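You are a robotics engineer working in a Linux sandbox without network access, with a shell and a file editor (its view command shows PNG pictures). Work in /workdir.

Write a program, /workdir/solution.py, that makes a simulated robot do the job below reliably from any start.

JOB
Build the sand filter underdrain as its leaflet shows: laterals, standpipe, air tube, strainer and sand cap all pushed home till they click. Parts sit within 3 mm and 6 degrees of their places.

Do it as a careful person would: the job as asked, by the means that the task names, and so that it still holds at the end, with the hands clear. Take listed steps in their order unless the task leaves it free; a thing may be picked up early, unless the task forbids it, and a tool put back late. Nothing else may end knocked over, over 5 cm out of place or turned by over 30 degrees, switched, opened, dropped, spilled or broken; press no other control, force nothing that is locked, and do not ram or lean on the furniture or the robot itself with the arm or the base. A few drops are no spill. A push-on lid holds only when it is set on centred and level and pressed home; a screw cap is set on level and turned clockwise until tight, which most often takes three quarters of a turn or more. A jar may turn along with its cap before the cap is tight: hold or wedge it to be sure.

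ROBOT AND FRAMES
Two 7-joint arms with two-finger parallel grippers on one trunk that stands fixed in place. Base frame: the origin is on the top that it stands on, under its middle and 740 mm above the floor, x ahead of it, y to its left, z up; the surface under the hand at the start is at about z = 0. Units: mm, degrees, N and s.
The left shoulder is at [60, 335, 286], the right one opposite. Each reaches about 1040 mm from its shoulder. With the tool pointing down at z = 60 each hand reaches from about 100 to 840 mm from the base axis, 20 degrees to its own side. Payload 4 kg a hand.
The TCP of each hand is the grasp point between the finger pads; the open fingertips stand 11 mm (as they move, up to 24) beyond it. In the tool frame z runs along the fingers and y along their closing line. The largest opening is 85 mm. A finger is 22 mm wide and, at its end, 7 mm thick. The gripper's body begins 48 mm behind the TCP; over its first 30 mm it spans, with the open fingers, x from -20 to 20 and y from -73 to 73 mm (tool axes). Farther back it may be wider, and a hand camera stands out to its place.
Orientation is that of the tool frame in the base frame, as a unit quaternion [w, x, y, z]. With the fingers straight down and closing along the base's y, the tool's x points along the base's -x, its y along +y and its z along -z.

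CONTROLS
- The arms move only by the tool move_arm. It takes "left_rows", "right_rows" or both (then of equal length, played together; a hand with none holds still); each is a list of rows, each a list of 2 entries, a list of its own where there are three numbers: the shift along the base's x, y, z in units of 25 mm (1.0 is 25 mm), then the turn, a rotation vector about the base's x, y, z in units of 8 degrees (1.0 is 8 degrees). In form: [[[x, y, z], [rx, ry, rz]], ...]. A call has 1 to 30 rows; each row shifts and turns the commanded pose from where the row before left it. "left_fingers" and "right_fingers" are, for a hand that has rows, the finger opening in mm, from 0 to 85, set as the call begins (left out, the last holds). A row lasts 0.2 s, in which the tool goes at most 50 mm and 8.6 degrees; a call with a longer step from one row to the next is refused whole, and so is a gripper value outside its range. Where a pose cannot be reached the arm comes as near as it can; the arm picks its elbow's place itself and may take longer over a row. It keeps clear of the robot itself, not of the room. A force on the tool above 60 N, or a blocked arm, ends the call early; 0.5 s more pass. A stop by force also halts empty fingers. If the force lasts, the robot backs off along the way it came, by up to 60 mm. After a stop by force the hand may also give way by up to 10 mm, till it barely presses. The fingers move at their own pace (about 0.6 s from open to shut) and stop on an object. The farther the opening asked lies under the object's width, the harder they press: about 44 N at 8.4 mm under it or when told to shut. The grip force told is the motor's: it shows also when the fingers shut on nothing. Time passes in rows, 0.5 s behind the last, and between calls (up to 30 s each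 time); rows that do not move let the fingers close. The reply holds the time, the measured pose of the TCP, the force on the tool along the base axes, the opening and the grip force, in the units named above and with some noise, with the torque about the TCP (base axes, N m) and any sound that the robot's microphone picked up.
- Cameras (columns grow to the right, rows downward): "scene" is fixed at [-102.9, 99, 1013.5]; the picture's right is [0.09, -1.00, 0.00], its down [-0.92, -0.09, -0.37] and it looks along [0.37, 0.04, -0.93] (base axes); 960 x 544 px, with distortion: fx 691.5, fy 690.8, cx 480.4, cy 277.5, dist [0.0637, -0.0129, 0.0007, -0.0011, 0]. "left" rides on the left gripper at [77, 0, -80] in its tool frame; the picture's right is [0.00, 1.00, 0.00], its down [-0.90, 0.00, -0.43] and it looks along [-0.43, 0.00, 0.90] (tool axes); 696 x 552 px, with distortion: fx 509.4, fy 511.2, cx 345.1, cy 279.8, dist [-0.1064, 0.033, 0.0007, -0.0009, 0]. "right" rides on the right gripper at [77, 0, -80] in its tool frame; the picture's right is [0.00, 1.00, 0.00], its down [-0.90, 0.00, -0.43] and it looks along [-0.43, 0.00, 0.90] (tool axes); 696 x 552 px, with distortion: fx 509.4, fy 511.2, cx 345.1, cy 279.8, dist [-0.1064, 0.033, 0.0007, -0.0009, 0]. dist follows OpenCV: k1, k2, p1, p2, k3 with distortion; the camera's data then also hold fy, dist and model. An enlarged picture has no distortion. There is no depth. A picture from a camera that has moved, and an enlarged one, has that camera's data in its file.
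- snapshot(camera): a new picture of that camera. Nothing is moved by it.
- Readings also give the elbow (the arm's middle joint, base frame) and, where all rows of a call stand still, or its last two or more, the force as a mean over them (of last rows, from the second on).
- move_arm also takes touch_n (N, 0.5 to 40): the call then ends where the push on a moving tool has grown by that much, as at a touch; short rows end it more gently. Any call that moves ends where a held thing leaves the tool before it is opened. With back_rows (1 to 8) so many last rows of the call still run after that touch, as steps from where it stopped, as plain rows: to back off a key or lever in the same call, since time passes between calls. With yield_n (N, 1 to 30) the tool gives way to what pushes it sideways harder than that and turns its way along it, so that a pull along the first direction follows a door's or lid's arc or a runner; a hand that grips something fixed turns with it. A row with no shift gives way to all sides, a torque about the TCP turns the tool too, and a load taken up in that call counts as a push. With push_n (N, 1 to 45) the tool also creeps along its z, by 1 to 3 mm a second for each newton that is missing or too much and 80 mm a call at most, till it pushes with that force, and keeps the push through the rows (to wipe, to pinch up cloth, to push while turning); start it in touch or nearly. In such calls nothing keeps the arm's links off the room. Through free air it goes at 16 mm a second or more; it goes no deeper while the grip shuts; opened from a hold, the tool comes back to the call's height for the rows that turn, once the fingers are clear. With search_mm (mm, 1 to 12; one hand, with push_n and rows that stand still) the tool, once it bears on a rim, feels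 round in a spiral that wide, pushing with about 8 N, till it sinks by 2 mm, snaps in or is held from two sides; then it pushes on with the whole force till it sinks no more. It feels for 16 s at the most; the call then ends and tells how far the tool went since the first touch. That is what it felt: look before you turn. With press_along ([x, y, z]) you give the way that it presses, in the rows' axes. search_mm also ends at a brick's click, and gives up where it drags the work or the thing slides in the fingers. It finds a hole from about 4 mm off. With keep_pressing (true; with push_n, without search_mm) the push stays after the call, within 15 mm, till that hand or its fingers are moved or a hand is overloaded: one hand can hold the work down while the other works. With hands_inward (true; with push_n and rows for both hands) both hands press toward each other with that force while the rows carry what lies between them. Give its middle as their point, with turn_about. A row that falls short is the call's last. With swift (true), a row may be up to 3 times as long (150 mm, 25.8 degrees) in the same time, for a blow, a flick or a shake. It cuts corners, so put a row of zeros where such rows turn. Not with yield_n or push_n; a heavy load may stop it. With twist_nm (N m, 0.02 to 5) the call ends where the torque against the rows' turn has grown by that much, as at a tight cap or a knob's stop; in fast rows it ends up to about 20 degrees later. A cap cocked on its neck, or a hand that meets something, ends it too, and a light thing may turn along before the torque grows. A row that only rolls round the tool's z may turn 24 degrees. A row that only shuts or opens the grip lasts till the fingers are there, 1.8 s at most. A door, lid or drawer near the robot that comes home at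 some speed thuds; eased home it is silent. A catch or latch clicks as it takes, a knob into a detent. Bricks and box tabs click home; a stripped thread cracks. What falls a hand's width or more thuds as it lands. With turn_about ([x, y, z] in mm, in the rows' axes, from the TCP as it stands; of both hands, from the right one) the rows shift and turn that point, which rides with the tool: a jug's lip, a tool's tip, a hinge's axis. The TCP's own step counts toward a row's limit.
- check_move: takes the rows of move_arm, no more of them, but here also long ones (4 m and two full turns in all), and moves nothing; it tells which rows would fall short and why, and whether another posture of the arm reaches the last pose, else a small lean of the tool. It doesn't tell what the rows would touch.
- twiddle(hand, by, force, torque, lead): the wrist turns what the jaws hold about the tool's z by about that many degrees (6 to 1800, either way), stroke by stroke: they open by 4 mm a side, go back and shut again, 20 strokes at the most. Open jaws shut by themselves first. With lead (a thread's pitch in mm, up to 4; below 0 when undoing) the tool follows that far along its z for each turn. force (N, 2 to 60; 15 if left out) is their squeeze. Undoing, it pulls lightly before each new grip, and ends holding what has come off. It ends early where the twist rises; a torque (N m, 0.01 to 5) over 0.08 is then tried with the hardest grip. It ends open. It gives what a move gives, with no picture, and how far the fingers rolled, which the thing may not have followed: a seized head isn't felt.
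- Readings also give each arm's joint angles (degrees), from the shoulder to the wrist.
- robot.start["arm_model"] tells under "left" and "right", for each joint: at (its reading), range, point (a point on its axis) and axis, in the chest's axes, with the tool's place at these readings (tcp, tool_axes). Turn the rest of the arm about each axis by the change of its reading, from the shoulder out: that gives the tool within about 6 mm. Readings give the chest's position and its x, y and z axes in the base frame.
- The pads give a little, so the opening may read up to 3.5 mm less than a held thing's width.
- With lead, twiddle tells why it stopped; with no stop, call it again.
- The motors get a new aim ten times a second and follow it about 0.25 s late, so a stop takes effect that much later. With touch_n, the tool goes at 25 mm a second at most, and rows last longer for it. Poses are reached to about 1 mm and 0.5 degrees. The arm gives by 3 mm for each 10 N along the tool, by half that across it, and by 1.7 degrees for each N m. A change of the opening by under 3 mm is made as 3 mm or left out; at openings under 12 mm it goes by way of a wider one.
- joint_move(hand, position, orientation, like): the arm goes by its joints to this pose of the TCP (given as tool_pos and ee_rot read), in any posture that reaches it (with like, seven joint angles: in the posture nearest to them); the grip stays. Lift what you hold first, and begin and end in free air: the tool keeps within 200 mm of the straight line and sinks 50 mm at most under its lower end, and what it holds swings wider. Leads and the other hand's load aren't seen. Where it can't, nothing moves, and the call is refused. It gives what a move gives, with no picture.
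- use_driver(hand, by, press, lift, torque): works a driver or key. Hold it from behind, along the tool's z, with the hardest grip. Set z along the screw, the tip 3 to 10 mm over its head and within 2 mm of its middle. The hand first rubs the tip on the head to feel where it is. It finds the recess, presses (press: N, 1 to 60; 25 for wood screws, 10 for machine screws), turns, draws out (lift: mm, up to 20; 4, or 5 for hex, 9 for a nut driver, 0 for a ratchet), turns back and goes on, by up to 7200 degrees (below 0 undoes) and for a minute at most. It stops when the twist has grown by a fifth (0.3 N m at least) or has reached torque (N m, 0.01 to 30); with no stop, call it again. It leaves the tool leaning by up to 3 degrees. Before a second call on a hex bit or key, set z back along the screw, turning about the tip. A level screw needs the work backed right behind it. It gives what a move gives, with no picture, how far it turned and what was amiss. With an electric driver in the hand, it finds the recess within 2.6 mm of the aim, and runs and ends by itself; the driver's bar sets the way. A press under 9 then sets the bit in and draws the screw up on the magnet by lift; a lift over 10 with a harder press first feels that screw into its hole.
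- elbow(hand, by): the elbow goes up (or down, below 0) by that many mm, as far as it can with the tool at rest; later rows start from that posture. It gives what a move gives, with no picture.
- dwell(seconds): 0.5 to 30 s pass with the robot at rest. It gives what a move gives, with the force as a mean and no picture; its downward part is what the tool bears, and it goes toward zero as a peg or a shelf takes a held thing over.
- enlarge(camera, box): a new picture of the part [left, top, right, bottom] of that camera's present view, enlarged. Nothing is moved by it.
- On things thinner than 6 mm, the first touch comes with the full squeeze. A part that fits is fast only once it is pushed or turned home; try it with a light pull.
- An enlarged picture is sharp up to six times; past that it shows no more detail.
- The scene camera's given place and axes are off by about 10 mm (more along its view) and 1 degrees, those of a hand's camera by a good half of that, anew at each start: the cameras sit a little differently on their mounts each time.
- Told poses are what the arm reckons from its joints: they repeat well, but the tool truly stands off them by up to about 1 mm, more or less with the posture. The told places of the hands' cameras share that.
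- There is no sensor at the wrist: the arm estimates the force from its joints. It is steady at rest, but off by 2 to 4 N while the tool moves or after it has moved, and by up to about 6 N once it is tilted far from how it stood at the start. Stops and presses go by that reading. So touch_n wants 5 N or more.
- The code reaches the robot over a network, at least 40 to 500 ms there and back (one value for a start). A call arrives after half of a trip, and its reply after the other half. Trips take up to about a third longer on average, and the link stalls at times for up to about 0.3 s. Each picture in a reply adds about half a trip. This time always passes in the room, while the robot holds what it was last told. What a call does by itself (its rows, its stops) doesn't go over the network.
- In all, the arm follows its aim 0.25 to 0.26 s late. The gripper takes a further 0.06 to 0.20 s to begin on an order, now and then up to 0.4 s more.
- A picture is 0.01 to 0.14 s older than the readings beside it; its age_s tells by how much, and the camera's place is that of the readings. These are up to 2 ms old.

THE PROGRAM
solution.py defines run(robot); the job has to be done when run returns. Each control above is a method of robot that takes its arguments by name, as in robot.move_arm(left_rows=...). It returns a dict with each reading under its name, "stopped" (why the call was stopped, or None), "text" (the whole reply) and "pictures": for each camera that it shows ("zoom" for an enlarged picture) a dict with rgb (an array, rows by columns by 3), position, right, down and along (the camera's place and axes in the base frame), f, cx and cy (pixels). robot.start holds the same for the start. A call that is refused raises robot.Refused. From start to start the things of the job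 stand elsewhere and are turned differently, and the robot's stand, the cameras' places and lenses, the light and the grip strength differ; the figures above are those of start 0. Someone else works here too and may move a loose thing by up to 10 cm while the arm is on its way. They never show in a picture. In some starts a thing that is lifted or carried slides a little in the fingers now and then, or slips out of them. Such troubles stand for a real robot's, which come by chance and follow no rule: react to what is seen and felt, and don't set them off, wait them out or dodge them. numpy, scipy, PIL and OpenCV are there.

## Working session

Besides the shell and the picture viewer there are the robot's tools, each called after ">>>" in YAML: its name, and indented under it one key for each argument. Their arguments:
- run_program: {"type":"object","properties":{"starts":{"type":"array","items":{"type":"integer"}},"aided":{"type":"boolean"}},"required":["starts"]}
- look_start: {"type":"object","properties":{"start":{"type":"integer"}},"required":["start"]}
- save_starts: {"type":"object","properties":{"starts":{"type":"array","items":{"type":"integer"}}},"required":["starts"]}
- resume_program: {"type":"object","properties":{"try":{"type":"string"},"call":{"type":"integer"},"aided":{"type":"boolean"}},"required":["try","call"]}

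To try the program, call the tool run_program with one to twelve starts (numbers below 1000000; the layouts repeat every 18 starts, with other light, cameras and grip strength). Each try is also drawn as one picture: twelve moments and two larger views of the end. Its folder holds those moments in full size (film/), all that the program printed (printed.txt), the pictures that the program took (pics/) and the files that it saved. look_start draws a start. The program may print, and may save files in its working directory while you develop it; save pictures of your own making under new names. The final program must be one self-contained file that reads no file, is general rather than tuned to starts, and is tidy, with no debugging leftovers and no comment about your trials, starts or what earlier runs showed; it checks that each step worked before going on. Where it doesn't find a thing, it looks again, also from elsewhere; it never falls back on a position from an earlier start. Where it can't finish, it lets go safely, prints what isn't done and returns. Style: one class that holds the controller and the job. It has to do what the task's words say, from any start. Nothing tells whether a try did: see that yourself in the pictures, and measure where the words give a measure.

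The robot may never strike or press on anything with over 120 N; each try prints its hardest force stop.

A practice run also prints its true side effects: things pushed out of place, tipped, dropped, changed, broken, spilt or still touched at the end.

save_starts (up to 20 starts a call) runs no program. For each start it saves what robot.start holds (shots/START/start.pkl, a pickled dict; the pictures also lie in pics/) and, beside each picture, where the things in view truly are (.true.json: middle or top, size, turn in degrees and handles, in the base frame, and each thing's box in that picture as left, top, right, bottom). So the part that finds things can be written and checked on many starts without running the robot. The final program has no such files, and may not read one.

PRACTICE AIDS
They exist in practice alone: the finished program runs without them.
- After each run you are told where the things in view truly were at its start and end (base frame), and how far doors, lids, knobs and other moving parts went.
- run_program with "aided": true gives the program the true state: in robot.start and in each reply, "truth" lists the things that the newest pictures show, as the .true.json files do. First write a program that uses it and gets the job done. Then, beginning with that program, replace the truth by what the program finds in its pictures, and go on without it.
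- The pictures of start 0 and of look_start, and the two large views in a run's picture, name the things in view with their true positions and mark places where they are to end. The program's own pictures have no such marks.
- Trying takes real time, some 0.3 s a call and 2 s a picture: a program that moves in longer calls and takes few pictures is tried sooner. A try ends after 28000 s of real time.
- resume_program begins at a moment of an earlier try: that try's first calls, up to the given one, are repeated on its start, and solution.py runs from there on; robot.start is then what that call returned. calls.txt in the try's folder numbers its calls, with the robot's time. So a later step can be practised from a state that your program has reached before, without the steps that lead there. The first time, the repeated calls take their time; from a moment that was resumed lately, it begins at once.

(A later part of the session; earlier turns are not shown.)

```bash
cd /workdir; ls; ls dev; wc -l src/*.py; diff -r src src_v6
```

```text
dev
pics
runs
shots
solution.py
src
src_v0
src_v1
src_v2
src_v3
src_v4
src_v5
src_v6
start0
__pycache__
base.py
build.sh
cal.pkl
corr0.npy
dims.py
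ed.py
fake.py
final_v5.py
final_v6.py
found.pkl
harness.py
judge.py
kin.py
lay.py
main.py
main_v5.py
mc.py
meas.py
meas2.py
meas3.py
mont.py
offl.py
ov.py
p1.py
p2.py
p3.py
p4.py
p5.py
p6.py
p7.py
p8.py
p9.py
res.sh
sheet.py
stress.py
summ.py
t1.py
t10.py
t11.py
t2.py
t20.py
t21.py
t3.py
t4.py
t5.py
t6.py
t7.py
t8.py
t9.py
tidy1.py
vis.py
w1.py
world.py
wrap.py
  109 src/00_head.py
  231 src/10_models.py
   21 src/20_class.py
  333 src/30_arm.py
  217 src/40_sight.py
  276 src/45_find.py
  254 src/50_plan.py
  407 src/60_job.py
 1848 total
diff -r src/10_models.py src_v6/10_models.py
17,18c17,19
< # Where to try a part at its seat, time after time: shifts across the seat.
< NUDGES = [(0, 0), (1.8, 0), (-1.8, 0), (3.6, 0), (-3.6, 0), (0, 1.8), (0, -1.8)]
---
> # Where to try a part at its seat, time after time: shifts across the seat and a turn about it.
> NUDGES = [(0, 0, 0), (1.8, 0, 0), (-1.8, 0, 0), (0, 0, 3), (0, 0, -3), (3.6, 0, 0), (-3.6, 0, 0),
>           (0, 1.8, 0), (0, -1.8, 0), (0, 0, 6), (0, 0, -6)]
198,200c199,200
<         width=41, grips=behind((50,), 2, (180, 160, 200, 140, 220), (180,)),
<         turning_grips=(behind((50,), 2, (180, 140, 220, 40, -40), (0, 180))
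<                        + astride((6,), (4, 2), (0, 22, -22, 44, -44), range(135, 226, 15))),
---
>         width=41, grips=behind((50,), 2, (180, 160, 200, 140, 220, 40, -40), (180, 0)),
>         turning_grips=astride((6,), (4, 2), (0, 22, -22, 44, -44), range(135, 226, 15)),
diff -r src/45_find.py src_v6/45_find.py
165,170d164
<     def rolled(self, view, pose, rolls, solids=()):
<         """The best fit of the brace, whose ring looks the same wherever its eye has swung to."""
<         spread = 1, 1, 1, 1, 1, 5
<         return self.surest(self.fit(view, KINDS["brace"], guess, spread, guess, solids)
<                            for guess in pose @ spin(Z, rolls))
< 
172c166
<         """Looks whether a part is in its seat; a brace with its eye beside the tube is not."""
---
>         """Looks whether a part that is nowhere on the table has slipped into its seat."""
177,188c171,176
<             if not self.aim_camera(hand, middle, 280, range(0, 360, 30), SLANTS + (0, -35)):
<                 continue
<             view = self.close_up(self.snapshot(hand), thing.kind, pose, 25)
<             fit = self.fit(view, shape, pose, (2, 2, 2, 1.5, 1.5, 1.5), solids=solids)
<             if fit and thing.kind == "brace":
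<                 fit = self.rolled(view, fit.pose, range(-72, 73, 12), solids)
<             if fit and fit.share > 0.6 and fit.shown > 0.3:
<                 if norm(between(pose, fit.pose)[3:]) > 12:
<                     self.put(thing, fit.pose)
<                     raise Trouble(f"the {thing.kind} sits askew on its seat")
<                 thing.seat, thing.pose, thing.home = seat, pose, not shape.clicks
<                 return
---
>             if self.aim_camera(hand, middle, 280, range(0, 360, 30), SLANTS + (0, -35)):
>                 view = self.close_up(self.snapshot(hand), thing.kind, pose, 15)
>                 fit = self.fit(view, shape, pose, (2, 2, 2, 1.5, 1.5, 1.5), solids=solids)
>                 if fit and fit.share > 0.6 and fit.shown > 0.3:
>                     thing.seat, thing.pose, thing.home = seat, pose, not shape.clicks
>                     return
diff -r src/50_plan.py src_v6/50_plan.py
40,42c40,41
<         def path(tools, poses):
<             lifted = frame(np.outer(self.lift(thing, poses), Z)) @ tools
<             return [tools @ frame(-70 * Z), tools @ frame(-30 * Z), tools, lifted]
---
>         def path(tools, _):
>             return [tools @ frame(-70 * Z), tools @ frame(-30 * Z), tools, frame(50 * Z) @ tools]
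45,49d43
< 
<     @staticmethod
<     def lift(thing, poses):
<         """How far to lift a part clear of its neighbours, or of the standpipe that it hangs on."""
<         return np.where(poses[..., 2, 3] > 150, KINDS[thing.kind].depth + 20, 50)
diff -r src/60_job.py src_v6/60_job.py
50c50
<         self.slide(hand, frame(self.lift(thing, fit.pose) * Z) @ self.tool(hand), pace=10)
---
>         self.slide(hand, frame(50 * Z) @ self.tool(hand), pace=10)
95,96d94
<         if thing.kind == "brace":
<             best = self.rolled(view, best.pose, range(-36, 37, 12)) or best
125c123
<         home = home @ frame((*nudge, 0))
---
>         home = home @ frame((*nudge[:2], 0), turn(Z, nudge[2]))
229,230d226
<         if thing.kind == "brace":
<             return self.search_seats(hand, thing)
```

```bash
cd /workdir; cat src/60_job.py
```

```text
    # ------------------------------------------------------------------ handling parts

    def force(self, hand):
        return np.array(self.now[hand + "_force"], float)

    def check_load(self, hand):
        thing = self.arms[hand].load
        if self.now[hand + "_width"] < KINDS[thing.kind].width - 4.5:
            self.set_fingers(hand, KINDS[thing.kind].width + self.play)
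            self.arms[hand].load, thing.grip, thing.last = None, None, self.tool(hand) @ thing.grip
            raise Trouble(f"the {thing.kind} is not in the fingers")

    def ease_to(self, hand, goal):
        """Goes to a pose among the things, ready to stop at a touch, and settles on it."""
        stopped = self.slide(hand, goal, pace=5, touch_n=10)
        if stopped:
            raise Trouble(f"the {hand} hand was {stopped}")
        self.command("dwell", seconds=0.5)
        if norm(between(self.tool(hand), goal)) > 0.4:
            self.slide(hand, goal)

    def take_turn(self, way, width):
        """Clears the other arm away and brings a hand to where a way begins."""
        self.hand = way.hand
        self.rest(OTHER[way.hand])
        self.set_fingers(way.hand, width)
        self.travel(way.hand, way.posture)

    def grasp(self, thing, way):
        """Looks at a part from close by, grips it and lifts it."""
        hand, shape = way.hand, KINDS[thing.kind]
        self.take_turn(way, shape.width + self.play)
        view = self.close_up(self.snapshot(hand), thing.kind, thing.pose, 14)
        fit = self.settle(view, thing, [way.pose], 0.7)
        if not fit or fit.share < 0.5:
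            thing.pose = None
            raise Trouble(f"the {thing.kind} is not where it was")
        self.put(thing, fit.pose)
        self.slide(hand, fit.pose @ way.grip @ frame(-35 * Z))
        self.ease_to(hand, fit.pose @ way.grip)
        self.set_fingers(hand, shape.width - 10)
        self.arms[hand].load, thing.grip, thing.pose = thing, inv(self.tool(hand)) @ fit.pose, None
        self.check_load(hand)
        if self.now[hand + "_width"] > shape.width + 2:
            self.let_go(hand)
            raise Trouble(f"the {thing.kind} sits askew in the fingers")
        if self.in_socket(hand):
            self.ease_to(hand, frame(20 * fit.pose[:3, 2] * (1, 1, 0)) @ self.tool(hand))
        self.slide(hand, frame(self.lift(thing, fit.pose) * Z) @ self.tool(hand), pace=10)
        self.check_load(hand)

    def in_socket(self, hand):
        """Whether the tip of a lateral in the hand is inside the hub."""
        thing = self.arms[hand].load
        tip = (self.tool(hand) @ thing.grip)[None, :3, 3]
        gap = distance(self.solids_of("hub", self.hub.pose), tip, 5)[0]
        return thing.kind == "lateral" and gap < 3

    def let_go(self, hand):
        """Opens the fingers and draws them back."""
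        thing = self.arms[hand].load
        self.set_fingers(hand, KINDS[thing.kind].width + self.play)
        self.put(thing, self.tool(hand) @ thing.grip)
        self.arms[hand].load = thing.grip = None
        self.slide(hand, self.tool(hand) @ frame(-40 * Z), pace=8)

    def measure_grip(self, hand, view):
        """Finds how the part sits in the fingers now: turned between the pads, or slid as well.

        A picture hardly tells how far off a thin part is, so that is taken to slide only endwise.
        """
        self.check_load(hand)
        thing, tool = self.arms[hand].load, self.tool(hand)
        shape, place = KINDS[thing.kind], inv(thing.grip)[2, 3]
        lean = np.degrees(np.arctan2(thing.grip[0, 2], thing.grip[2, 2]))
        pads = tool @ frame(moved(thing.grip, place * Z[None])[0], turn(Y, lean))
        focus = (0, place + 15) if shape.length > 60 else None
        narrow, wide = (1.5, 0.7, 1.5, 0.5, 3, 0.5), (5, 1, 5, 1.5, 7, 1.5)
        slides = (0, -12, 12, -24, 24, -36, 36) if focus else (0, -6, 6)
        guesses = [(0, 0, narrow)] + list(product(slides, (0, -14, 14, -28, 28), [wide]))
        if shape.thin:
            endwise = 0.1, 0.7, 2, 0.3, 0.1, 0.3
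            focus, guesses = (0, 15), product(sorted(range(-35, 36, 5), key=abs), [0], [endwise])
        best, to_beat = None, 0.4
        for k, (slid, turned, spread) in enumerate(guesses):
            handicap = 0.05 * (k > 0) + 0.002 * (abs(slid) + abs(turned))
            if to_beat + handicap < 0.85:
                guess = pads @ spin(Y, turned) @ inv(pads) @ tool @ thing.grip @ frame(slid * Z)
                fit = self.fit(view, shape, guess, spread, pads, (), focus)
                if fit and self.sureness(shape, fit) - handicap > to_beat:
                    best, to_beat = fit, self.sureness(shape, fit) - handicap
        if not best:
            raise Trouble(f"the {thing.kind} is not to be made out in the fingers")
        if thing.kind == "brace":
            best = self.rolled(view, best.pose, range(-36, 37, 12)) or best
        thing.grip = inv(tool) @ best.pose

    @staticmethod
    def sureness(shape, fit):
        """How well a held part is fitted; a long one's sides would fit wherever it had slid."""
        tip = fit.hits[fit.points[:, 2] < 10]
        return (fit.share + tip.sum() / max(len(tip), 15)) / 2 if shape.length > 60 else fit.share

    def measure_seat(self, kind, view):
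        """Finds where the hub, or the top of the pipe and the tube, stand before this camera."""
        high = KINDS[kind].seats[0][2, 3] > 100
        shape = self.assembly(["standpipe", "air tube"] if high else ["hub"])
        solids, load = self.neighbours(self.board), self.arms[view.hand].load
        if load:
            solids += self.solids_of(kind, self.tool(view.hand) @ load.grip)
        for scale in (1, 3):
            spread = np.multiply((1.5, 1.5, 1, 0.2, 0.2, 1), scale)
            fit = self.fit(view, shape, self.hub.pose, spread, solids=solids,
                           focus=(220, 300) if high else None)
            if fit and fit.share > 0.5:
                return self.put(self.hub, fit.pose)

    def line_up(self, hand, seat, nudge):
        """Lines the held part up just short of its seat; gives the tool's pose at home."""
        thing, home = self.arms[hand].load, self.hub.pose @ seat
        if thing.kind != "brace":
            across = unit(np.cross((self.tool(hand) @ thing.grip)[:3, 1], home[:3, 2]))
            home[:3, :2] = np.c_[across, np.cross(home[:3, 2], across)]
        home = home @ frame((*nudge, 0))
        self.ease_to(hand, home @ frame((KINDS[thing.kind].depth + HOVER) * Z) @ inv(thing.grip))
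        return home @ inv(thing.grip)

    def drive(self, hand, home, axis, depth, limit):
        """Goes along an axis to the tool's pose at home, in short steps, pushing up to a limit.

        The held part's tip is kept on the axis till it is in its seat. The arm yields askew to
        a push, so each step then undoes that drift. A level push is firm only while the other
        hand holds the hub. Ends with the arm relaxed, and tells how far short of home it has
        stayed and how hard it has pushed.
        """
        start, unloaded, load = self.tool(hand), self.force(hand), self.arms[hand].load
        tip = load.grip[:, 3] if load else (0, 0, 0, 1)
        catch = KINDS[load.kind].catch if load else CATCH_ZONE
        limit = min(limit, self.strength(hand, self.joints(hand)[None], axis[None])[0])
        ordered, line, self.clicked = np.zeros(6), home, False
        for _ in range(40):
            pose, push = self.tool(hand), (self.force(hand) - unloaded) @ axis
            short = (pose - home)[:3, 3] @ axis
            backed = axis[2] > 0.5 or self.force(OTHER[hand])[2] > HOLDING_PUSH / 2
            allowed = limit if backed and short < catch else JAM
            if self.clicked or push > allowed or short < -OVERRUN:
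                break
            if push < 5 and short < depth - 2:
                line = pose
            step = between(pose, line) if push > 5 else np.r_[(line - pose)[:3] @ tip, 0, 0, 0]
            pace = 8 if 14 < short < depth - 16 else 1.5 if push > limit - 8 else 2.5
            step[:3] -= axis * (step[:3] @ axis + pace)
            ordered += step
            if self.rows(hand, [step / 2] * 2):
                return short, push
        self.rows(hand, [(between(start, self.tool(hand)) - ordered) / 4] * 4)
        return short, push

    def hold_hub(self, hand, hold):
        """Presses the hub down with the fingertips, and the board with it.

        The arm yields askew, which would take them off the ring; each step undoes that.
        """
        self.set_fingers(hand, RIM_WIDTH)
        self.travel(hand, hold.posture)
        self.ease_to(hand, frame(3 * Z) @ hold.tool)
        unloaded, hold.ordered = self.force(hand), np.zeros(6)
        for _ in range(20):
            force, step = self.force(hand) - unloaded, between(self.tool(hand), hold.tool)
            if force[2] > HOLDING_PUSH - 2 or norm(step[:3]) > OVERRUN:
                break
            step[:2] += GIVE / 2 * force[:2]
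            step[2] = -min(2, GIVE * (HOLDING_PUSH - force[2]))
            hold.ordered = np.zeros(6) if self.rows(hand, [step / 2] * 2) else hold.ordered + step

    def release_hub(self, hand, hold):
        self.rows(hand, [-hold.ordered / 4] * 4)
        self.withdraw(hand)

    def withdraw(self, hand):
        self.slide(hand, frame(50 * Z) @ self.tool(hand), pace=8)

    def insert(self, hand, seat):
        """Slides the held part into its seat; after a miss it looks again and tries beside it."""
        thing = self.arms[hand].load
        shape = KINDS[thing.kind]
        for nudge in [None] + NUDGES:
            view = self.snapshot(hand)
            self.measure_grip(hand, view)
            self.measure_seat(thing.kind, view)
            home, axis = self.line_up(hand, seat, nudge or NUDGES[0]), (self.hub.pose @ seat)[:3, 2]
            if not nudge:
                continue
            limit = HARDEST_PUSH if shape.clicks else JAM
            short, _ = self.drive(hand, home, axis, shape.depth, limit)
            if self.clicked:
                return
            self.check_load(hand)
            if short < shape.catch and not shape.thin:
                return
            self.slide(hand, frame((shape.depth + HOVER - short) * axis) @ self.tool(hand), pace=5)
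            late = shape.depth - 1.5 - short    # where it met the rim tells how far off the tip is
            if shape.thin and 2.5 < abs(late) < 8:
                ray = (thing.grip - self.arms[hand].mount)[:3, 3]
                thing.grip = frame(ray * late / (ray @ thing.grip[:3, 2])) @ thing.grip
        raise Trouble(f"the {thing.kind} does not go in")

    def fit_part(self, thing):
        """Takes a part to its seat and pushes it in as far as the grip allows."""
        shape, backed = KINDS[thing.kind], thing.kind == "lateral"
        goals, way = self.fitting_poses(thing), self.way_to_fit(thing)
        if self.setbacks in (3, 5):
            return self.relocate(thing)
        if not way:
            return self.relocate(self.culprit(thing) if thing.moves or not len(goals) else thing)
        hand = way.hand
        self.grasp(thing, way)
        way = self.choose([self.givings(hand, thing, goals, way.grip[None], True)], backed)
        if not way:
            raise Trouble(f"the {thing.kind} cannot be brought to its seat")
        self.travel(hand, way.posture)
        if way.hold:
            self.hold_hub(OTHER[hand], way.hold)
        seat = min(self.free_seats(thing.kind),
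                   key=lambda seat: norm((self.hub.pose @ seat - way.pose)[:3, 3]))
        self.insert(hand, seat)
        self.let_go(hand)
        if thing.kind == "brace":
            return self.search_seats(hand, thing)
        thing.seat, thing.pose = seat, self.hub.pose @ seat
        thing.home = self.clicked or not shape.clicks
        if way.hold:
            self.release_hub(OTHER[hand], way.hold)

    def press(self, thing):
        """Pushes a part that is in its seat with the fingertips till it clicks."""
        backed = thing.kind == "lateral"
        way = self.choose([self.pushings(hand, thing) for hand in OTHER], backed)
        if not way or backed and not way.hold:
            raise Trouble(f"the {thing.kind} cannot be reached to press it home")
        hand, contact = way.hand, inv(self.hub.pose) @ way.pose @ way.grip
        self.take_turn(way, KINDS[thing.kind].push_width)
        if way.hold:
            self.hold_hub(OTHER[hand], way.hold)
        self.measure_seat(thing.kind, self.snapshot(hand))
        home, axis = self.hub.pose @ contact, thing.pose[:3, 2]
        behind_it = frame((CATCH_ZONE + HOVER) * axis) @ home
        self.ease_to(hand, behind_it)
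        short, push = self.drive(hand, home, axis, 0, HARDEST_PUSH)
        self.slide(hand, behind_it, pace=5)
        thing.home, thing.presses = self.clicked, thing.presses + 1
        self.withdraw(hand)
        if way.hold:
            self.release_hub(OTHER[hand], way.hold)
        if not thing.home and (push < JAM or short > CATCH_ZONE):
            thing.seat, thing.pose, thing.presses = None, None, 0
            raise Trouble(f"the {thing.kind} is not in its seat")

    def relocate(self, thing):
        """Moves a part to a better place, or else a neighbour that may be in its way."""
        def away(other):
            solids = self.solids_of(thing.kind, thing.pose)
            return self.clearance(other.kind, other.pose[None], solids, 99)[0]

        near = [other for other in sorted(self.loose(thing), key=away) if away(other) < 70]
        movable = [thing] * (thing.moves < 10) + [part for part in near[:2] if part.moves < 2]
        means = (self.park, self.shove) if self.setbacks < 4 else (self.shove, self.park)
        for move, part in product(means, movable):
            if move(part):
                part.moves += 1
                return
        raise Trouble(f"the {thing.kind} cannot be reached")

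    def park(self, thing):
        """Sets a part down in a free place on the board; tells whether there was a way to."""
        for self.play in FINGER_PLAY:
            goals, penalties = self.parking_poses(thing)
            starts = self.same_poses(thing.kind, thing.pose)
            way = self.choose([self.carries(hand, thing, starts, goals, False, penalties)
                               for hand in OTHER])
            if way:
                self.grasp(thing, way)
                self.put_down(way.hand, goals, penalties)
                return True
        return False

    def shove(self, thing):
        """Pushes a part out into the open with a fingertip; tells whether there was a way to."""
        footholds = [(self.footholds(thing, width), width) for width in (0, 60)]
        for shift, (tools, width) in product(self.free_shifts(thing), footholds):
            way = self.choose([self.shovings(hand, thing, tools, width, shift) for hand in OTHER])
            if way:
                self.take_turn(way, width)
                self.slide(way.hand, way.pose @ frame(-30 * Z))
                self.ease_to(way.hand, way.pose)
                self.slide(way.hand, frame(shift) @ way.pose, pace=4, touch_n=10)
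                self.slide(way.hand, self.tool(way.hand) @ frame(-40 * Z), pace=8)
                thing.pose, thing.last = None, frame(shift) @ thing.pose
                return True
        return False

    def put_down(self, hand, goals, penalties):
        thing = self.arms[hand].load
        for above in (0, 2, 6, 15):    # the fingertips may stand out under the part
            ways = self.givings(hand, thing, frame(above * Z) @ goals, inv(thing.grip)[None], False)
            ways.cost += penalties[ways.goal]
            way = self.choose([ways])
            if way:
                break
        else:
            raise Trouble(f"there is no place to put the {thing.kind} down")
        self.travel(hand, way.posture)
        with suppress(Trouble):
            self.measure_grip(hand, self.snapshot(hand))
        if not self.arms[hand].load:
            return
        goal = frame(-above * Z) @ way.pose @ inv(thing.grip)
        if not self.slide(hand, frame(6 * Z) @ goal, pace=5, touch_n=8):
            self.slide(hand, frame(0.5 * Z) @ goal, pace=2, touch_n=6)
        self.check_load(hand)
        self.let_go(hand)

    # ------------------------------------------------------------------ the job

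    def pending(self):
        """The parts that are not home, but for those that no pressing has made click."""
        return [thing for thing in self.parts if not thing.home and thing.presses < 3]

    def next_move(self):
        """Does the next thing that the leaflet asks for, or that has to come before it."""
        self.look_over(self.hand)
        self.play = FINGER_PLAY[0]
        kind = self.pending()[0].kind
        due = [thing for thing in self.pending() if thing.kind == kind]
        for thing in due:
            if thing.seat is not None:
                return self.press(thing)
        for thing in self.pending() if kind == "lateral" else ():
            if (thing.pose is not None and KINDS[thing.kind].length <= 50
                    and self.clearance(thing.kind, thing.pose[None], self.star(), 30)[0] < 18):
                return self.relocate(thing)
        found = [thing for thing in due if thing.pose is not None]
        if not found:
            return self.search_seats(self.hand, due[0])
        self.fit_part(min(found, key=lambda thing: (
            self.clearance(kind, thing.pose[None], self.star(), 10)[0] > 5, thing.pose[0, 3])))

    def recover(self):
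        """Draws the hands back from the things, and lays down what they still hold."""
        for hand, arm in self.arms.items():
            self.command("dwell", seconds=0.5)
            if arm.load:
                with suppress(Trouble):
                    self.check_load(hand)
            if arm.load and self.in_socket(hand):
                self.let_go(hand)
            gaps = self.gaps(hand, self.joints(hand)[None], self.carried_balls(hand), self.solids())
            if gaps.min() < 20:
                back = Z if arm.load else unit(0.3 * Z - self.tool(hand)[:3, 2])
                self.slide(hand, frame(40 * back) @ self.tool(hand), pace=8)
        for hand, arm in self.arms.items():
            if arm.load:
                goals, penalties = self.parking_poses(arm.load)
                former = self.same_poses(arm.load.kind, arm.load.last)
                former = former[self.clearance(arm.load.kind, former, self.star(), 5) > 0]
                self.rest(OTHER[hand])
                self.put_down(hand, np.r_[goals, former], np.r_[penalties, np.zeros(len(former))])

    def unload(self):
        """The last resort: lowers what a hand holds till it touches something, and lets go."""
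        for hand, arm in self.arms.items():
            if arm.load:
                tool = self.tool(hand)
                self.slide(hand, frame(-tool[2, 3] * Z) @ tool, pace=5, touch_n=6)
                self.let_go(hand)

    def attempt(self, step, *arguments):
        """Does a step, or after a setback gets ready for another; tells whether it was done."""
        actions = [lambda: step(*arguments), self.recover, self.recover, self.recover, self.unload]
        for action in actions:
            self.chosen = None
            try:
                action()
                return action is actions[0]
            except (Trouble, ValueError, self.robot.Refused) as trouble:
                print("Setback:", trouble)
                self.shunned += filter(None, [self.chosen])
        return False

    def build(self):
        if all(any(self.attempt(self.get_bearings, hand) for _ in range(3)) for hand in OTHER):
            for _ in range(60):
                if not self.pending() or self.setbacks == 6:
                    break
                if self.attempt(self.next_move):
                    self.setbacks, self.shunned = 0, []
                else:
                    self.setbacks += 1
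        for hand in OTHER:
            self.attempt(self.rest, hand)
        undone = [thing.kind for thing in self.parts if not thing.home]
        print("Not home: " + ", ".join(undone) if undone else "The underdrain is built.")


def run(robot):
    Builder(robot).build()
```

```bash
cd /workdir; cat src/00_head.py src/10_models.py src/20_class.py
```

```text
"""Builds the sand filter underdrain in the order of its leaflet.

The parts are found with the hand cameras, by colour and by fitting their outlines to the
pictures. Grips and arm paths are chosen against a model of the table. Each part is measured
in the hand over its seat, slid in gently and then pushed till it clicks.
Lengths are in mm, angles in degrees, forces in N; a pose is a 4 x 4 matrix.
"""
from contextlib import suppress
from itertools import product
from types import SimpleNamespace as Record

import cv2
import numpy as np
from numpy.linalg import inv, norm
from scipy.ndimage import gaussian_filter1d
from scipy.optimize import least_squares
from scipy.sparse.csgraph import dijkstra
from scipy.spatial.distance import cdist
from scipy.spatial.transform import Rotation

X, Y, Z = np.eye(3)
OTHER = {"left": "right", "right": "left"}


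def turn(axis, degrees):
    return Rotation.from_rotvec(np.multiply.outer(np.radians(degrees), axis)).as_matrix()


def frame(position=(0, 0, 0), rotation=np.eye(3)):
    position, rotation = np.asarray(position, float), np.asarray(rotation, float)
    pose = np.zeros(np.broadcast_shapes(position.shape[:-1], rotation.shape[:-2]) + (4, 4))
    pose[..., :3, :3], pose[..., :3, 3], pose[..., 3, 3] = rotation, position, 1
    return pose


def spin(axis, degrees):
    return frame(rotation=turn(axis, degrees))


def moved(pose, points):
    return points @ pose[..., :3, :3].swapaxes(-1, -2) + pose[..., None, :3, 3]


def unit(vectors):
    return vectors / np.maximum(norm(vectors, axis=-1, keepdims=True), 1e-9)


def screw(step):
    """The pose for a step of three shifts and a rotation vector."""
    return frame(step[..., :3], Rotation.from_rotvec(step[..., 3:], degrees=True).as_matrix())


def between(start, goal):
    """The shift and the rotation vector from one pose to another."""
    twist = Rotation.from_matrix(goal[:3, :3] @ start[:3, :3].T)
    return np.r_[(goal - start)[:3, 3], twist.as_rotvec(degrees=True)]


def block(xs, ys, zs, pose=np.eye(4)):
    """A solid is its pose and (half sizes in x, y and z, corner radius, bore radius)."""
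    spans = np.array([xs, ys, zs], float)
    return pose @ frame(spans.mean(1)), (*np.ptp(spans, axis=1) / 2, 0, 0)


def barrel(radius, low, high, bore=0, pose=np.eye(4)):
    return pose @ frame((0, 0, (low + high) / 2)), (radius, radius, (high - low) / 2, radius, bore)


def distance(solids, points, limit):
    """Signed distance from each point to the nearest solid, up to a limit."""
    flat = points.reshape(-1, 3)
    best = np.broadcast_to(limit, points.shape[:-1]).astype(float).ravel()
    columns = flat.T.copy()
    for pose, (a, b, h, corner, bore) in solids:
        extent = np.abs(pose[:3, :3]) @ (a, b, h)
        near = np.flatnonzero(np.abs(columns[2] - pose[2, 3]) < extent[2] + best.clip(0))
        for k in (1, 0):
            near = near[np.abs(columns[k, near] - pose[k, 3]) < extent[k] + best[near].clip(0)]
        if len(near):
            x, y, z = np.abs((flat[near] - pose[:3, 3]) @ pose[:3, :3]).T
            u, v = x - a + corner, y - b + corner
            side = np.hypot(u.clip(0), v.clip(0)) + np.maximum(u, v).clip(None, 0) - corner
            if bore:
                side = np.maximum(side, bore - np.hypot(x, y))
            end = z - h
            gap = np.hypot(side.clip(0), end.clip(0)) + np.maximum(side, end).clip(None, 0)
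            best[near] = np.minimum(best[near], gap)
    return best.reshape(points.shape[:-1])


def finger_reach(width):
    """How far the fingertips stand beyond the TCP at this opening."""
    return min(24.0, np.sqrt(57.15 ** 2 - (width / 2 - 4.9) ** 2) - 32)


def hand_balls(width, play=0):
    """The gripper as rows of (x, y, z, radius), from that opening to one wider by play."""
    tip, y = finger_reach(width), (width + play) / 2
    finger = [(x, y + 3.5, tip - z, 4) for x in (-8, 0, 8) for z in (3.2, 11, 20, 30)]
    finger += [(x, y + 9, tip - z, 5) for x in (-4, 4) for z in (11, 22, 33)]
    finger += [(x, y + out, tip - 49, 11) for x in (-8, 8) for out in (5, 19)]
    finger += [(0, (y + 80) / 2, -58, 14), (0, 54, -80, 17)]
    finger += [(x, 11, -60, 13) for x in (-9, 9)] + [(0, 22, -84, 25)]
    body = [(0, 0, z, 46) for z in (-125, -160, -195)]
    body += [(-42, 0, -102, 28), (82, 0, -101, 25), (52, 0, -116, 22)]
    body += [(58, side, -155, 31) for side in (-26, 26)]
    return np.array(finger + [(x, -y, z, r) for x, y, z, r in finger] + body, float)


WRIST_TORQUE = 8800     # N mm that a wrist joint may be loaded with
UPPER_ARM_BALLS = 8
BATCH = 120             # paths that are examined at once
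ARMS_APART = 15         # extra room between the two arms
FREE_AIR = (25, 15)     # room kept on the way from one place to another: as a rule, and at least
# Road maps to try: how widely their postures scatter, and how many past strides they include.
ROAD_MAPS = [(15, 1), (35, 1), (15, 14), (70, 1), (10, 8), (25, 20), (50, 1)]
STRIDE = np.array([25, 25, 30, 30, 35, 30, 60])
REST = {"left": (380, 640, 400), "right": (440, -480, 400)}
FINGER_PLAY = (14, 7)   # how much wider than a part the fingers open: as a rule, and at least
HOVER = 8               # gap before a seat at which a part is lined up
HARDEST_PUSH, HOLDING_PUSH = 50, 38
JAM = 9                 # a push that a part does not need while it slides freely
GIVE = 0.3              # mm that the arm yields to a push of 1 N
OVERRUN = 5             # how far past home a push may go
CATCH_ZONE = 6          # this near home, what resists is the catch
# Where to try a part at its seat, time after time: shifts across the seat.
NUDGES = [(0, 0), (1.8, 0), (-1.8, 0), (3.6, 0), (-3.6, 0), (0, 1.8), (0, -1.8)]
SHOVES = np.concatenate([turn(Z, np.arange(0, 360, 15)) @ (length * X) for length in (25, 45, 70)])
RIM_WIDTH = 32          # opening at which the fingertips stand on the hub's ring
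TUBE_OFFSET = 36        # from the standpipe's axis to the air tube's
BOARD_TOP = 9
BOARD_HALF = np.array([165, 310])
FAINT_EDGE = 0.014      # relative change of brightness per step at an edge that barely shows
AT_TUBE = frame((-TUBE_OFFSET, 0, 0))
BRANCHES = range(30, 390, 60)

MIDDLE = (310, 85, BOARD_TOP)    # about where work lies in front of the robot
SLANTS = np.array([(a, b) for a in (0, -10, 10, -20, 20) for b in (0, -10, 10, -20, 20)])
# Views of the table as (target, slant, distance), and of the hub as (heading, slant, offset).
VIEWPOINTS = [((270, 85, 0), (0, 0), 560), ((230, 260, 0), (0, 0), 520),
              ((230, -120, 0), (0, 0), 520), ((400, 85, 0), (0, 10), 480),
              ((120, 85, 0), (0, 20), 480), ((250, 480, 0), (0, 0), 520),
              ((250, -330, 0), (0, 0), 520)]
HUB_VIEWS = [(70, (-20, 0), (40, -30, 0)), (0, (0, 30), (0, 40, 0)), (-70, (20, 0), (-20, -40, 0))]
CELL = 2                # grid of the chart, on which colours are searched for
CHART = np.moveaxis(np.mgrid[-60:620:CELL, -420:620:CELL, 25:26], 0, -1)[:, :, 0].astype(float)
CORNERS = np.array([(x, y, z) for x in (-1, 1) for y in (-1, 1) for z in (-1, 1)])
WHITE = [(-0.2, -0.06), (0.09, 0.25), (-0.25, 2)]

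# The table and the robot's own stand, in the base frame.
STAND = [
    block((-900, 1500), (-1500, 1500), (-200, 0)),
    barrel(52, 0, 55), barrel(28, 50, 120), block((-115, 80), (-30, 30), (92, 120)),
    barrel(24, 0, 235, pose=frame((5, 0, 113), turn(Y, -12.4))),
    barrel(28, 0, 700, pose=frame((-45, 0, 340), turn(Y, -4.8))),
    block((-700, -70), (-5, 5), (0, 1000)),    # keeps the arms from going round behind the mast
    *[barrel(58, 0, 300, pose=frame((60, y, 0))) for y in (-332, 332)],
]

# What stands round the board, in its frame: leaflets behind it, clothes and a rack beside it.
SURROUNDINGS = [
    block((0, 500), (-320, 550), (0, 320), frame((175, 0, -BOARD_TOP), turn(Y, 30))),
    block((0, 500), (-720, -322), (0, 295), frame((73, 0, -BOARD_TOP), turn(Y, 30))),
    block((0, 500), (-1100, -705), (0, 295), frame((-15, 0, -BOARD_TOP), turn(Y, 32))),
    block((-200, 80), (-640, -335), (-BOARD_TOP, 14)),
    block((-200, 180), (325, 720), (-BOARD_TOP, 14)),
    block((-450, -60), (-900, -600), (-BOARD_TOP, 250)),
]


def upright(pose):
    """The nearest pose that stands level at the height of the board."""
    return frame((*pose[:2, 3], BOARD_TOP), turn(Z, np.degrees(np.arctan2(*pose[1::-1, 0]))))


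def loop(corners):
    """The straight edges of a closed figure."""
    return list(zip(np.array(corners), np.roll(corners, -1, axis=0)))


def fingertips_down(width, leans):
    """The tool's poses, all round, in which the fingertips' lowest edge is at the origin."""
    rotations = np.array([turn(Z, yaw) @ turn(Y, 180 + lean)
                          for yaw in range(0, 360, 20) for lean in leans])
    low_edge = np.outer(np.sign(rotations[:, 2, 0].round(3)), 10 * X)
    return frame(rotation=rotations) @ frame(low_edge - finger_reach(width) * Z)


def hub_lines():
    corners = turn(Z, np.arange(0, 360, 60)) @ (50.6 * X)
    mouth = turn(X, np.arange(0, 360, 30)) @ (8.8 * Y) + (44, 0, 30)
    lines = loop(corners + 13 * Z) + loop(corners + 46.3 * Z)
    return lines + [edge for a in BRANCHES for edge in loop(mouth @ turn(Z, -a))]


def beside(leans, sinks, places, flip=0, penalty=0):
    """Grips from a part's side, as (penalty, pose of the fingertips); the first are the best.

    The hand leans back from the leading end. The pads' deepest corner lies at a place along
    the part, and sinks that far past its axis.
    """
    return [(penalty + 8 * i + 15 * j + 10 * k, frame((sink, 0, place), turn(Y, 90 + lean))
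             @ frame(np.copysign(11, lean) * X, turn(Z, flip)))
            for i, lean in enumerate(leans) for j, sink in enumerate(sinks)
            for k, place in enumerate(places)]


def astride(places, sinks, rolls=(0,), leans=range(0, 181, 15), shifts=(0, 7, -7)):
    """Grips across a part from any side, at places along it; the fingertips sink past its axis."""
    return [(20 + 25 * i + abs(shift) + abs(roll) / 2 + 2 * abs(place - places[0]), spin(Z, roll)
             @ frame(place * Z, turn(Y, lean)) @ frame((shift, 0, sink), turn(Z, flip)))
            for place in places for i, sink in enumerate(sinks) for shift in shifts
            for roll in rolls for lean in leans for flip in (0, 180)]


def crosswise(places, sinks):
    """Grips across a long part that lies on its side."""
    return astride(places, sinks, leans=range(30, 151, 15), shifts=(0,))


def behind(leans, low, rolls=(0,), flips=(0,), before=3):
    """Grips over a part's rear end; the pads' lowest corner is at that height, before the axis."""
    return [(8 * i + 5 * j + 10 * k, spin(Z, roll) @ frame((-11 if lean == 90 else -before, 0, low),
             turn(Y, 90 + lean)) @ frame(-11 * X, turn(Z, flip)))
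            for i, lean in enumerate(leans) for j, roll in enumerate(rolls)
            for k, flip in enumerate(flips)]


def describe(length, radius, colour, solids, turned=(), lines=(), stripes=(), rests=(0,),
             yaws=(0,), twins=(0,), raised=0, width=0, grips=(), turning_grips=(), seats=(),
             depth=0, catch=CATCH_ZONE, clicks=True, grooves=0, pushes=None, push_width=0):
    """A kind of part. Its origin is at the end that goes on first; z points to its other end.

    colour: ranges of log red/green, log blue/green and log green, against the board's wood.
    turned: round bodies as (place along x, corners of the section as radius and height).
    lines: straight edges. stripes: (radius, height) of the edges of marks round it.
    grooves: the width of dark lines on it that are to be overlooked.
    rests: the tilts in which it can rest. yaws: the turns in which to look for it, standing.
    twins: the turns in which it looks much the same.
    raised: how far above the table it may lie. width: what the fingers span.
    grips: those that it can be fitted with. turning_grips: others, to lay it over with.
    pushes: how the fingertips, open by push_width, can press on its rear end.
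    seats: its places in the hub's frame. depth: how far it slides from first touch to home.
    catch: this near home, what stops it in the fingers is the end of its seat and not a jam.
    """
    pushes = pushes or behind((90,), length)
    thin = radius < 6
    skin = np.array([offset * X + r * outward + z * Z for offset, section in turned
                     for a, b in loop(section)
                     for r, z in np.linspace(a, b, 2 + int(norm(b - a) / 6))
                     for outward in turn(Z, np.arange(0, 360, 15)) @ X])
    return Record(**locals(), members=None)


KINDS = {
    "board": describe(
        0, 350, [(-0.07, 0.12), (-0.16, 0.08), (-0.8, 2)], yaws=range(-30, 31, 3),
        raised=BOARD_TOP,
        lines=loop(np.array([(165, 310, 0), (-165, 310, 0), (-165, -310, 0), (165, -310, 0)])),
        solids=[block((-165, 165), (-310, 310), (-BOARD_TOP, 0)),
                barrel(47, 0, 10, 43, frame((-20, 0, 0))),
                *[block((-146, 150), (y - 6, y + 6), (0, 18)) for y in (207.5, 292)],
                *[block((x - 5, x + 5), (-307, -257), (0, 18)) for x in (-102, 62)],
                *[block((140, 158), (y - 4, y + 4), (0, 18)) for y in (-255, -97)]]),
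    "hub": describe(
        70, 51, [(-0.25, -0.07), (0.15, 0.4), (-2, -0.48)], yaws=range(-30, 30, 6),
        twins=range(0, 360, 60), lines=hub_lines(),
        turned=[(0, [(21.5, 46.3), (21.5, 70), (17.9, 70), (16.4, 68.5), (16.4, 46.3)]),
                (-TUBE_OFFSET, [(8, 46.3), (8, 62.2), (5.5, 62.2), (4.2, 60.9), (4.2, 46.3)])],
        solids=[*[block((-25.3, 25.3), (-43.8, 43.8), (13, 46.3), spin(Z, a))
                  for a in (0, 60, 120)],
                barrel(42, 0, 20), barrel(21.5, 40, 70, 16.4), barrel(8, 40, 62.2, 4.2, AT_TUBE)]),
    "lateral": describe(
        124, 14, WHITE, rests=[90], twins=[0, 180], raised=4, grooves=1,
        turned=[(0, [(0, 0), (6.7, 0), (8, 1.3), (8, 14), (14, 14), (14, 20), (12.5, 20),
                     (12.5, 120), (9.5, 124), (0, 124)])],
        solids=[barrel(8, 0, 124), barrel(14, 14, 20), barrel(12.5, 14, 121)],
        width=25, grips=(beside((45, 35, 55, 25), (14, 9), (60,))
                         + beside((12, 0, -15), (14, 9), (60,), penalty=110)),
        turning_grips=crosswise((68, 76, 60, 88, 48, 100, 36, 112), (9, 4)),
        pushes=behind((45, 55, 35, 22, 10), 124, flips=(0, 180), before=0),
        seats=[spin(Z, a) @ frame((30, 0, 30), turn(Y, 90)) for a in BRANCHES],
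        depth=14, catch=3.5),
    "standpipe": describe(
        240, 19.5, [(-0.24, -0.07), (0.19, 0.38), (-0.7, 0.15)],
        rests=[90], twins=[0, 180], raised=2.5,
        turned=[(0, [(13.5, 0), (14.8, 0), (16, 1.25), (16, 150), (19.5, 150), (19.5, 154),
                     (16, 154), (16, 238.75), (14.8, 240), (13.5, 240)])],
        solids=[barrel(16, 0, 240, 13.5), barrel(19.5, 150, 154)],
        width=32, grips=beside((45, 35, 25), (16, 11), (90,)),
        turning_grips=crosswise((120, 110, 130, 95, 175, 75, 195), (11, 5)),
        push_width=22, seats=[frame(46 * Z)], depth=24),
    "air tube": describe(
        232, 5, [(-2, -0.28), (0.42, 2), (-1, 1)], rests=[90], raised=13,
        turned=[(0, [(0, 0), (3, 0), (4, 1), (4, 231), (3, 232), (0, 232)])],
        solids=[barrel(4, 0, 232)],
        width=8, grips=beside((45, 35, 55, 25, 10), (9, 3), (90,)),
        turning_grips=crosswise((116, 104, 128, 88, 144, 70, 162), (3, 0)),
        seats=[AT_TUBE @ frame(46 * Z)], depth=16),
    "brace": describe(
        12, 20.5, [(-0.18, 0.2), (-2, -0.28), (-1.5, 1)], yaws=range(0, 360, 10),
        turned=[(0, [(17.75, 0), (20.5, 0), (20.5, 12), (17.75, 12), (16.55, 10.8), (16.55, 1.2)]),
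                (-TUBE_OFFSET, [(6.1, 0), (8.5, 0), (8.5, 12), (6.1, 12), (4.6, 10.5),
                                (4.6, 1.5)])],
        solids=[barrel(20.5, 0, 12, 16.55), barrel(8.5, 0, 12, 4.6, AT_TUBE),
                block((-30, -18), (-4, 4), (1, 11))],
        width=41, grips=behind((50,), 2, (180, 160, 200, 140, 220), (180,)),
        turning_grips=(behind((50,), 2, (180, 140, 220, 40, -40), (0, 180))
                       + astride((6,), (4, 2), (0, 22, -22, 44, -44), range(135, 226, 15))),
        seats=[frame(200 * Z)], depth=86, catch=2.5, clicks=False),
    "basket": describe(
        50, 26.5, WHITE, rests=[0, 90, 180], twins=range(0, 360, 45),
        turned=[(0, [(18, 0), (21, 0), (21, 6), (26.5, 16), (26.5, 48.2), (25.5, 50), (16.65, 50),
                     (16.65, 1.4)])],
        solids=[barrel(21, 0, 50, 16.65), barrel(26.5, 13, 50, 16.65)],
        width=53, grips=behind((90, 70), 26) + beside((50, 40, 60), (16,), (35,)),
        turning_grips=astride((32,), (14, 8, 3)),
        seats=[frame(212 * Z)], depth=74, catch=2.5, clicks=False),
    "strainer": describe(
        26, 8, WHITE, rests=[90, 0, 180], twins=[0, 180],
        stripes=[(8, z + edge) for z in (12.5, 15.5, 18.5, 21.5) for edge in (-0.25, 0.25)],
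        turned=[(0, [(4.2, 12), (4.2, 1.2), (5.6, 0), (8, 0), (8, 24.5), (6.4, 26), (0, 26),
                     (0, 12)])],
        solids=[barrel(8, 0, 26, 4.2), barrel(8, 12, 26)],
        width=16, grips=beside((45, 55, 35), (6,), (17,)) + behind((90,), 12),
        turning_grips=astride((13,), (6, 3)),
        seats=[AT_TUBE @ frame(267 * Z)], depth=11),
    "cap": describe(
        18, 20, [(0.24, 2), (0.04, 2), (-2, 1)], rests=[0, 90, 180], twins=[0, 180],
        turned=[(0, [(16.3, 14), (16.3, 1.3), (17.6, 0), (20, 0), (20, 16.5), (18.5, 18), (0, 18),
                     (0, 14)])],
        solids=[barrel(20, 0, 18, 16.3), barrel(20, 14, 18)],
        width=40, grips=behind((90, 70), 3) + beside((55,), (10,), (11,)),
        turning_grips=astride((9,), (7, 4, 2)),
        seats=[frame(271 * Z)], depth=15),
}

Trouble = RuntimeError


class Builder:
    """The controller and the job."""

    def __init__(self, robot):
        self.robot, self.now = robot, robot.start
        self.random = np.random.default_rng(0)
        self.clicked = False
        self.arms = {}
        for hand in OTHER:
            self.read_arm(hand)
        self.room = STAND + [block((80, 900), (-900, 900), (0, 200))]
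        self.things = [
            Record(kind=kind, pose=None, last=None, grip=None, seat=None, home=False,
                   presses=0, moves=0)
            for kind in ("board", "hub", *["lateral"] * 6, "standpipe", "air tube", "brace",
                         "basket", "strainer", "cap")]
        self.board, self.hub, *self.parts = self.things
        self.hub.seat = np.eye(4)
        self.hand, self.play = "right", FINGER_PLAY[0]
        self.setbacks, self.shunned, self.chosen = 0, [], None
```

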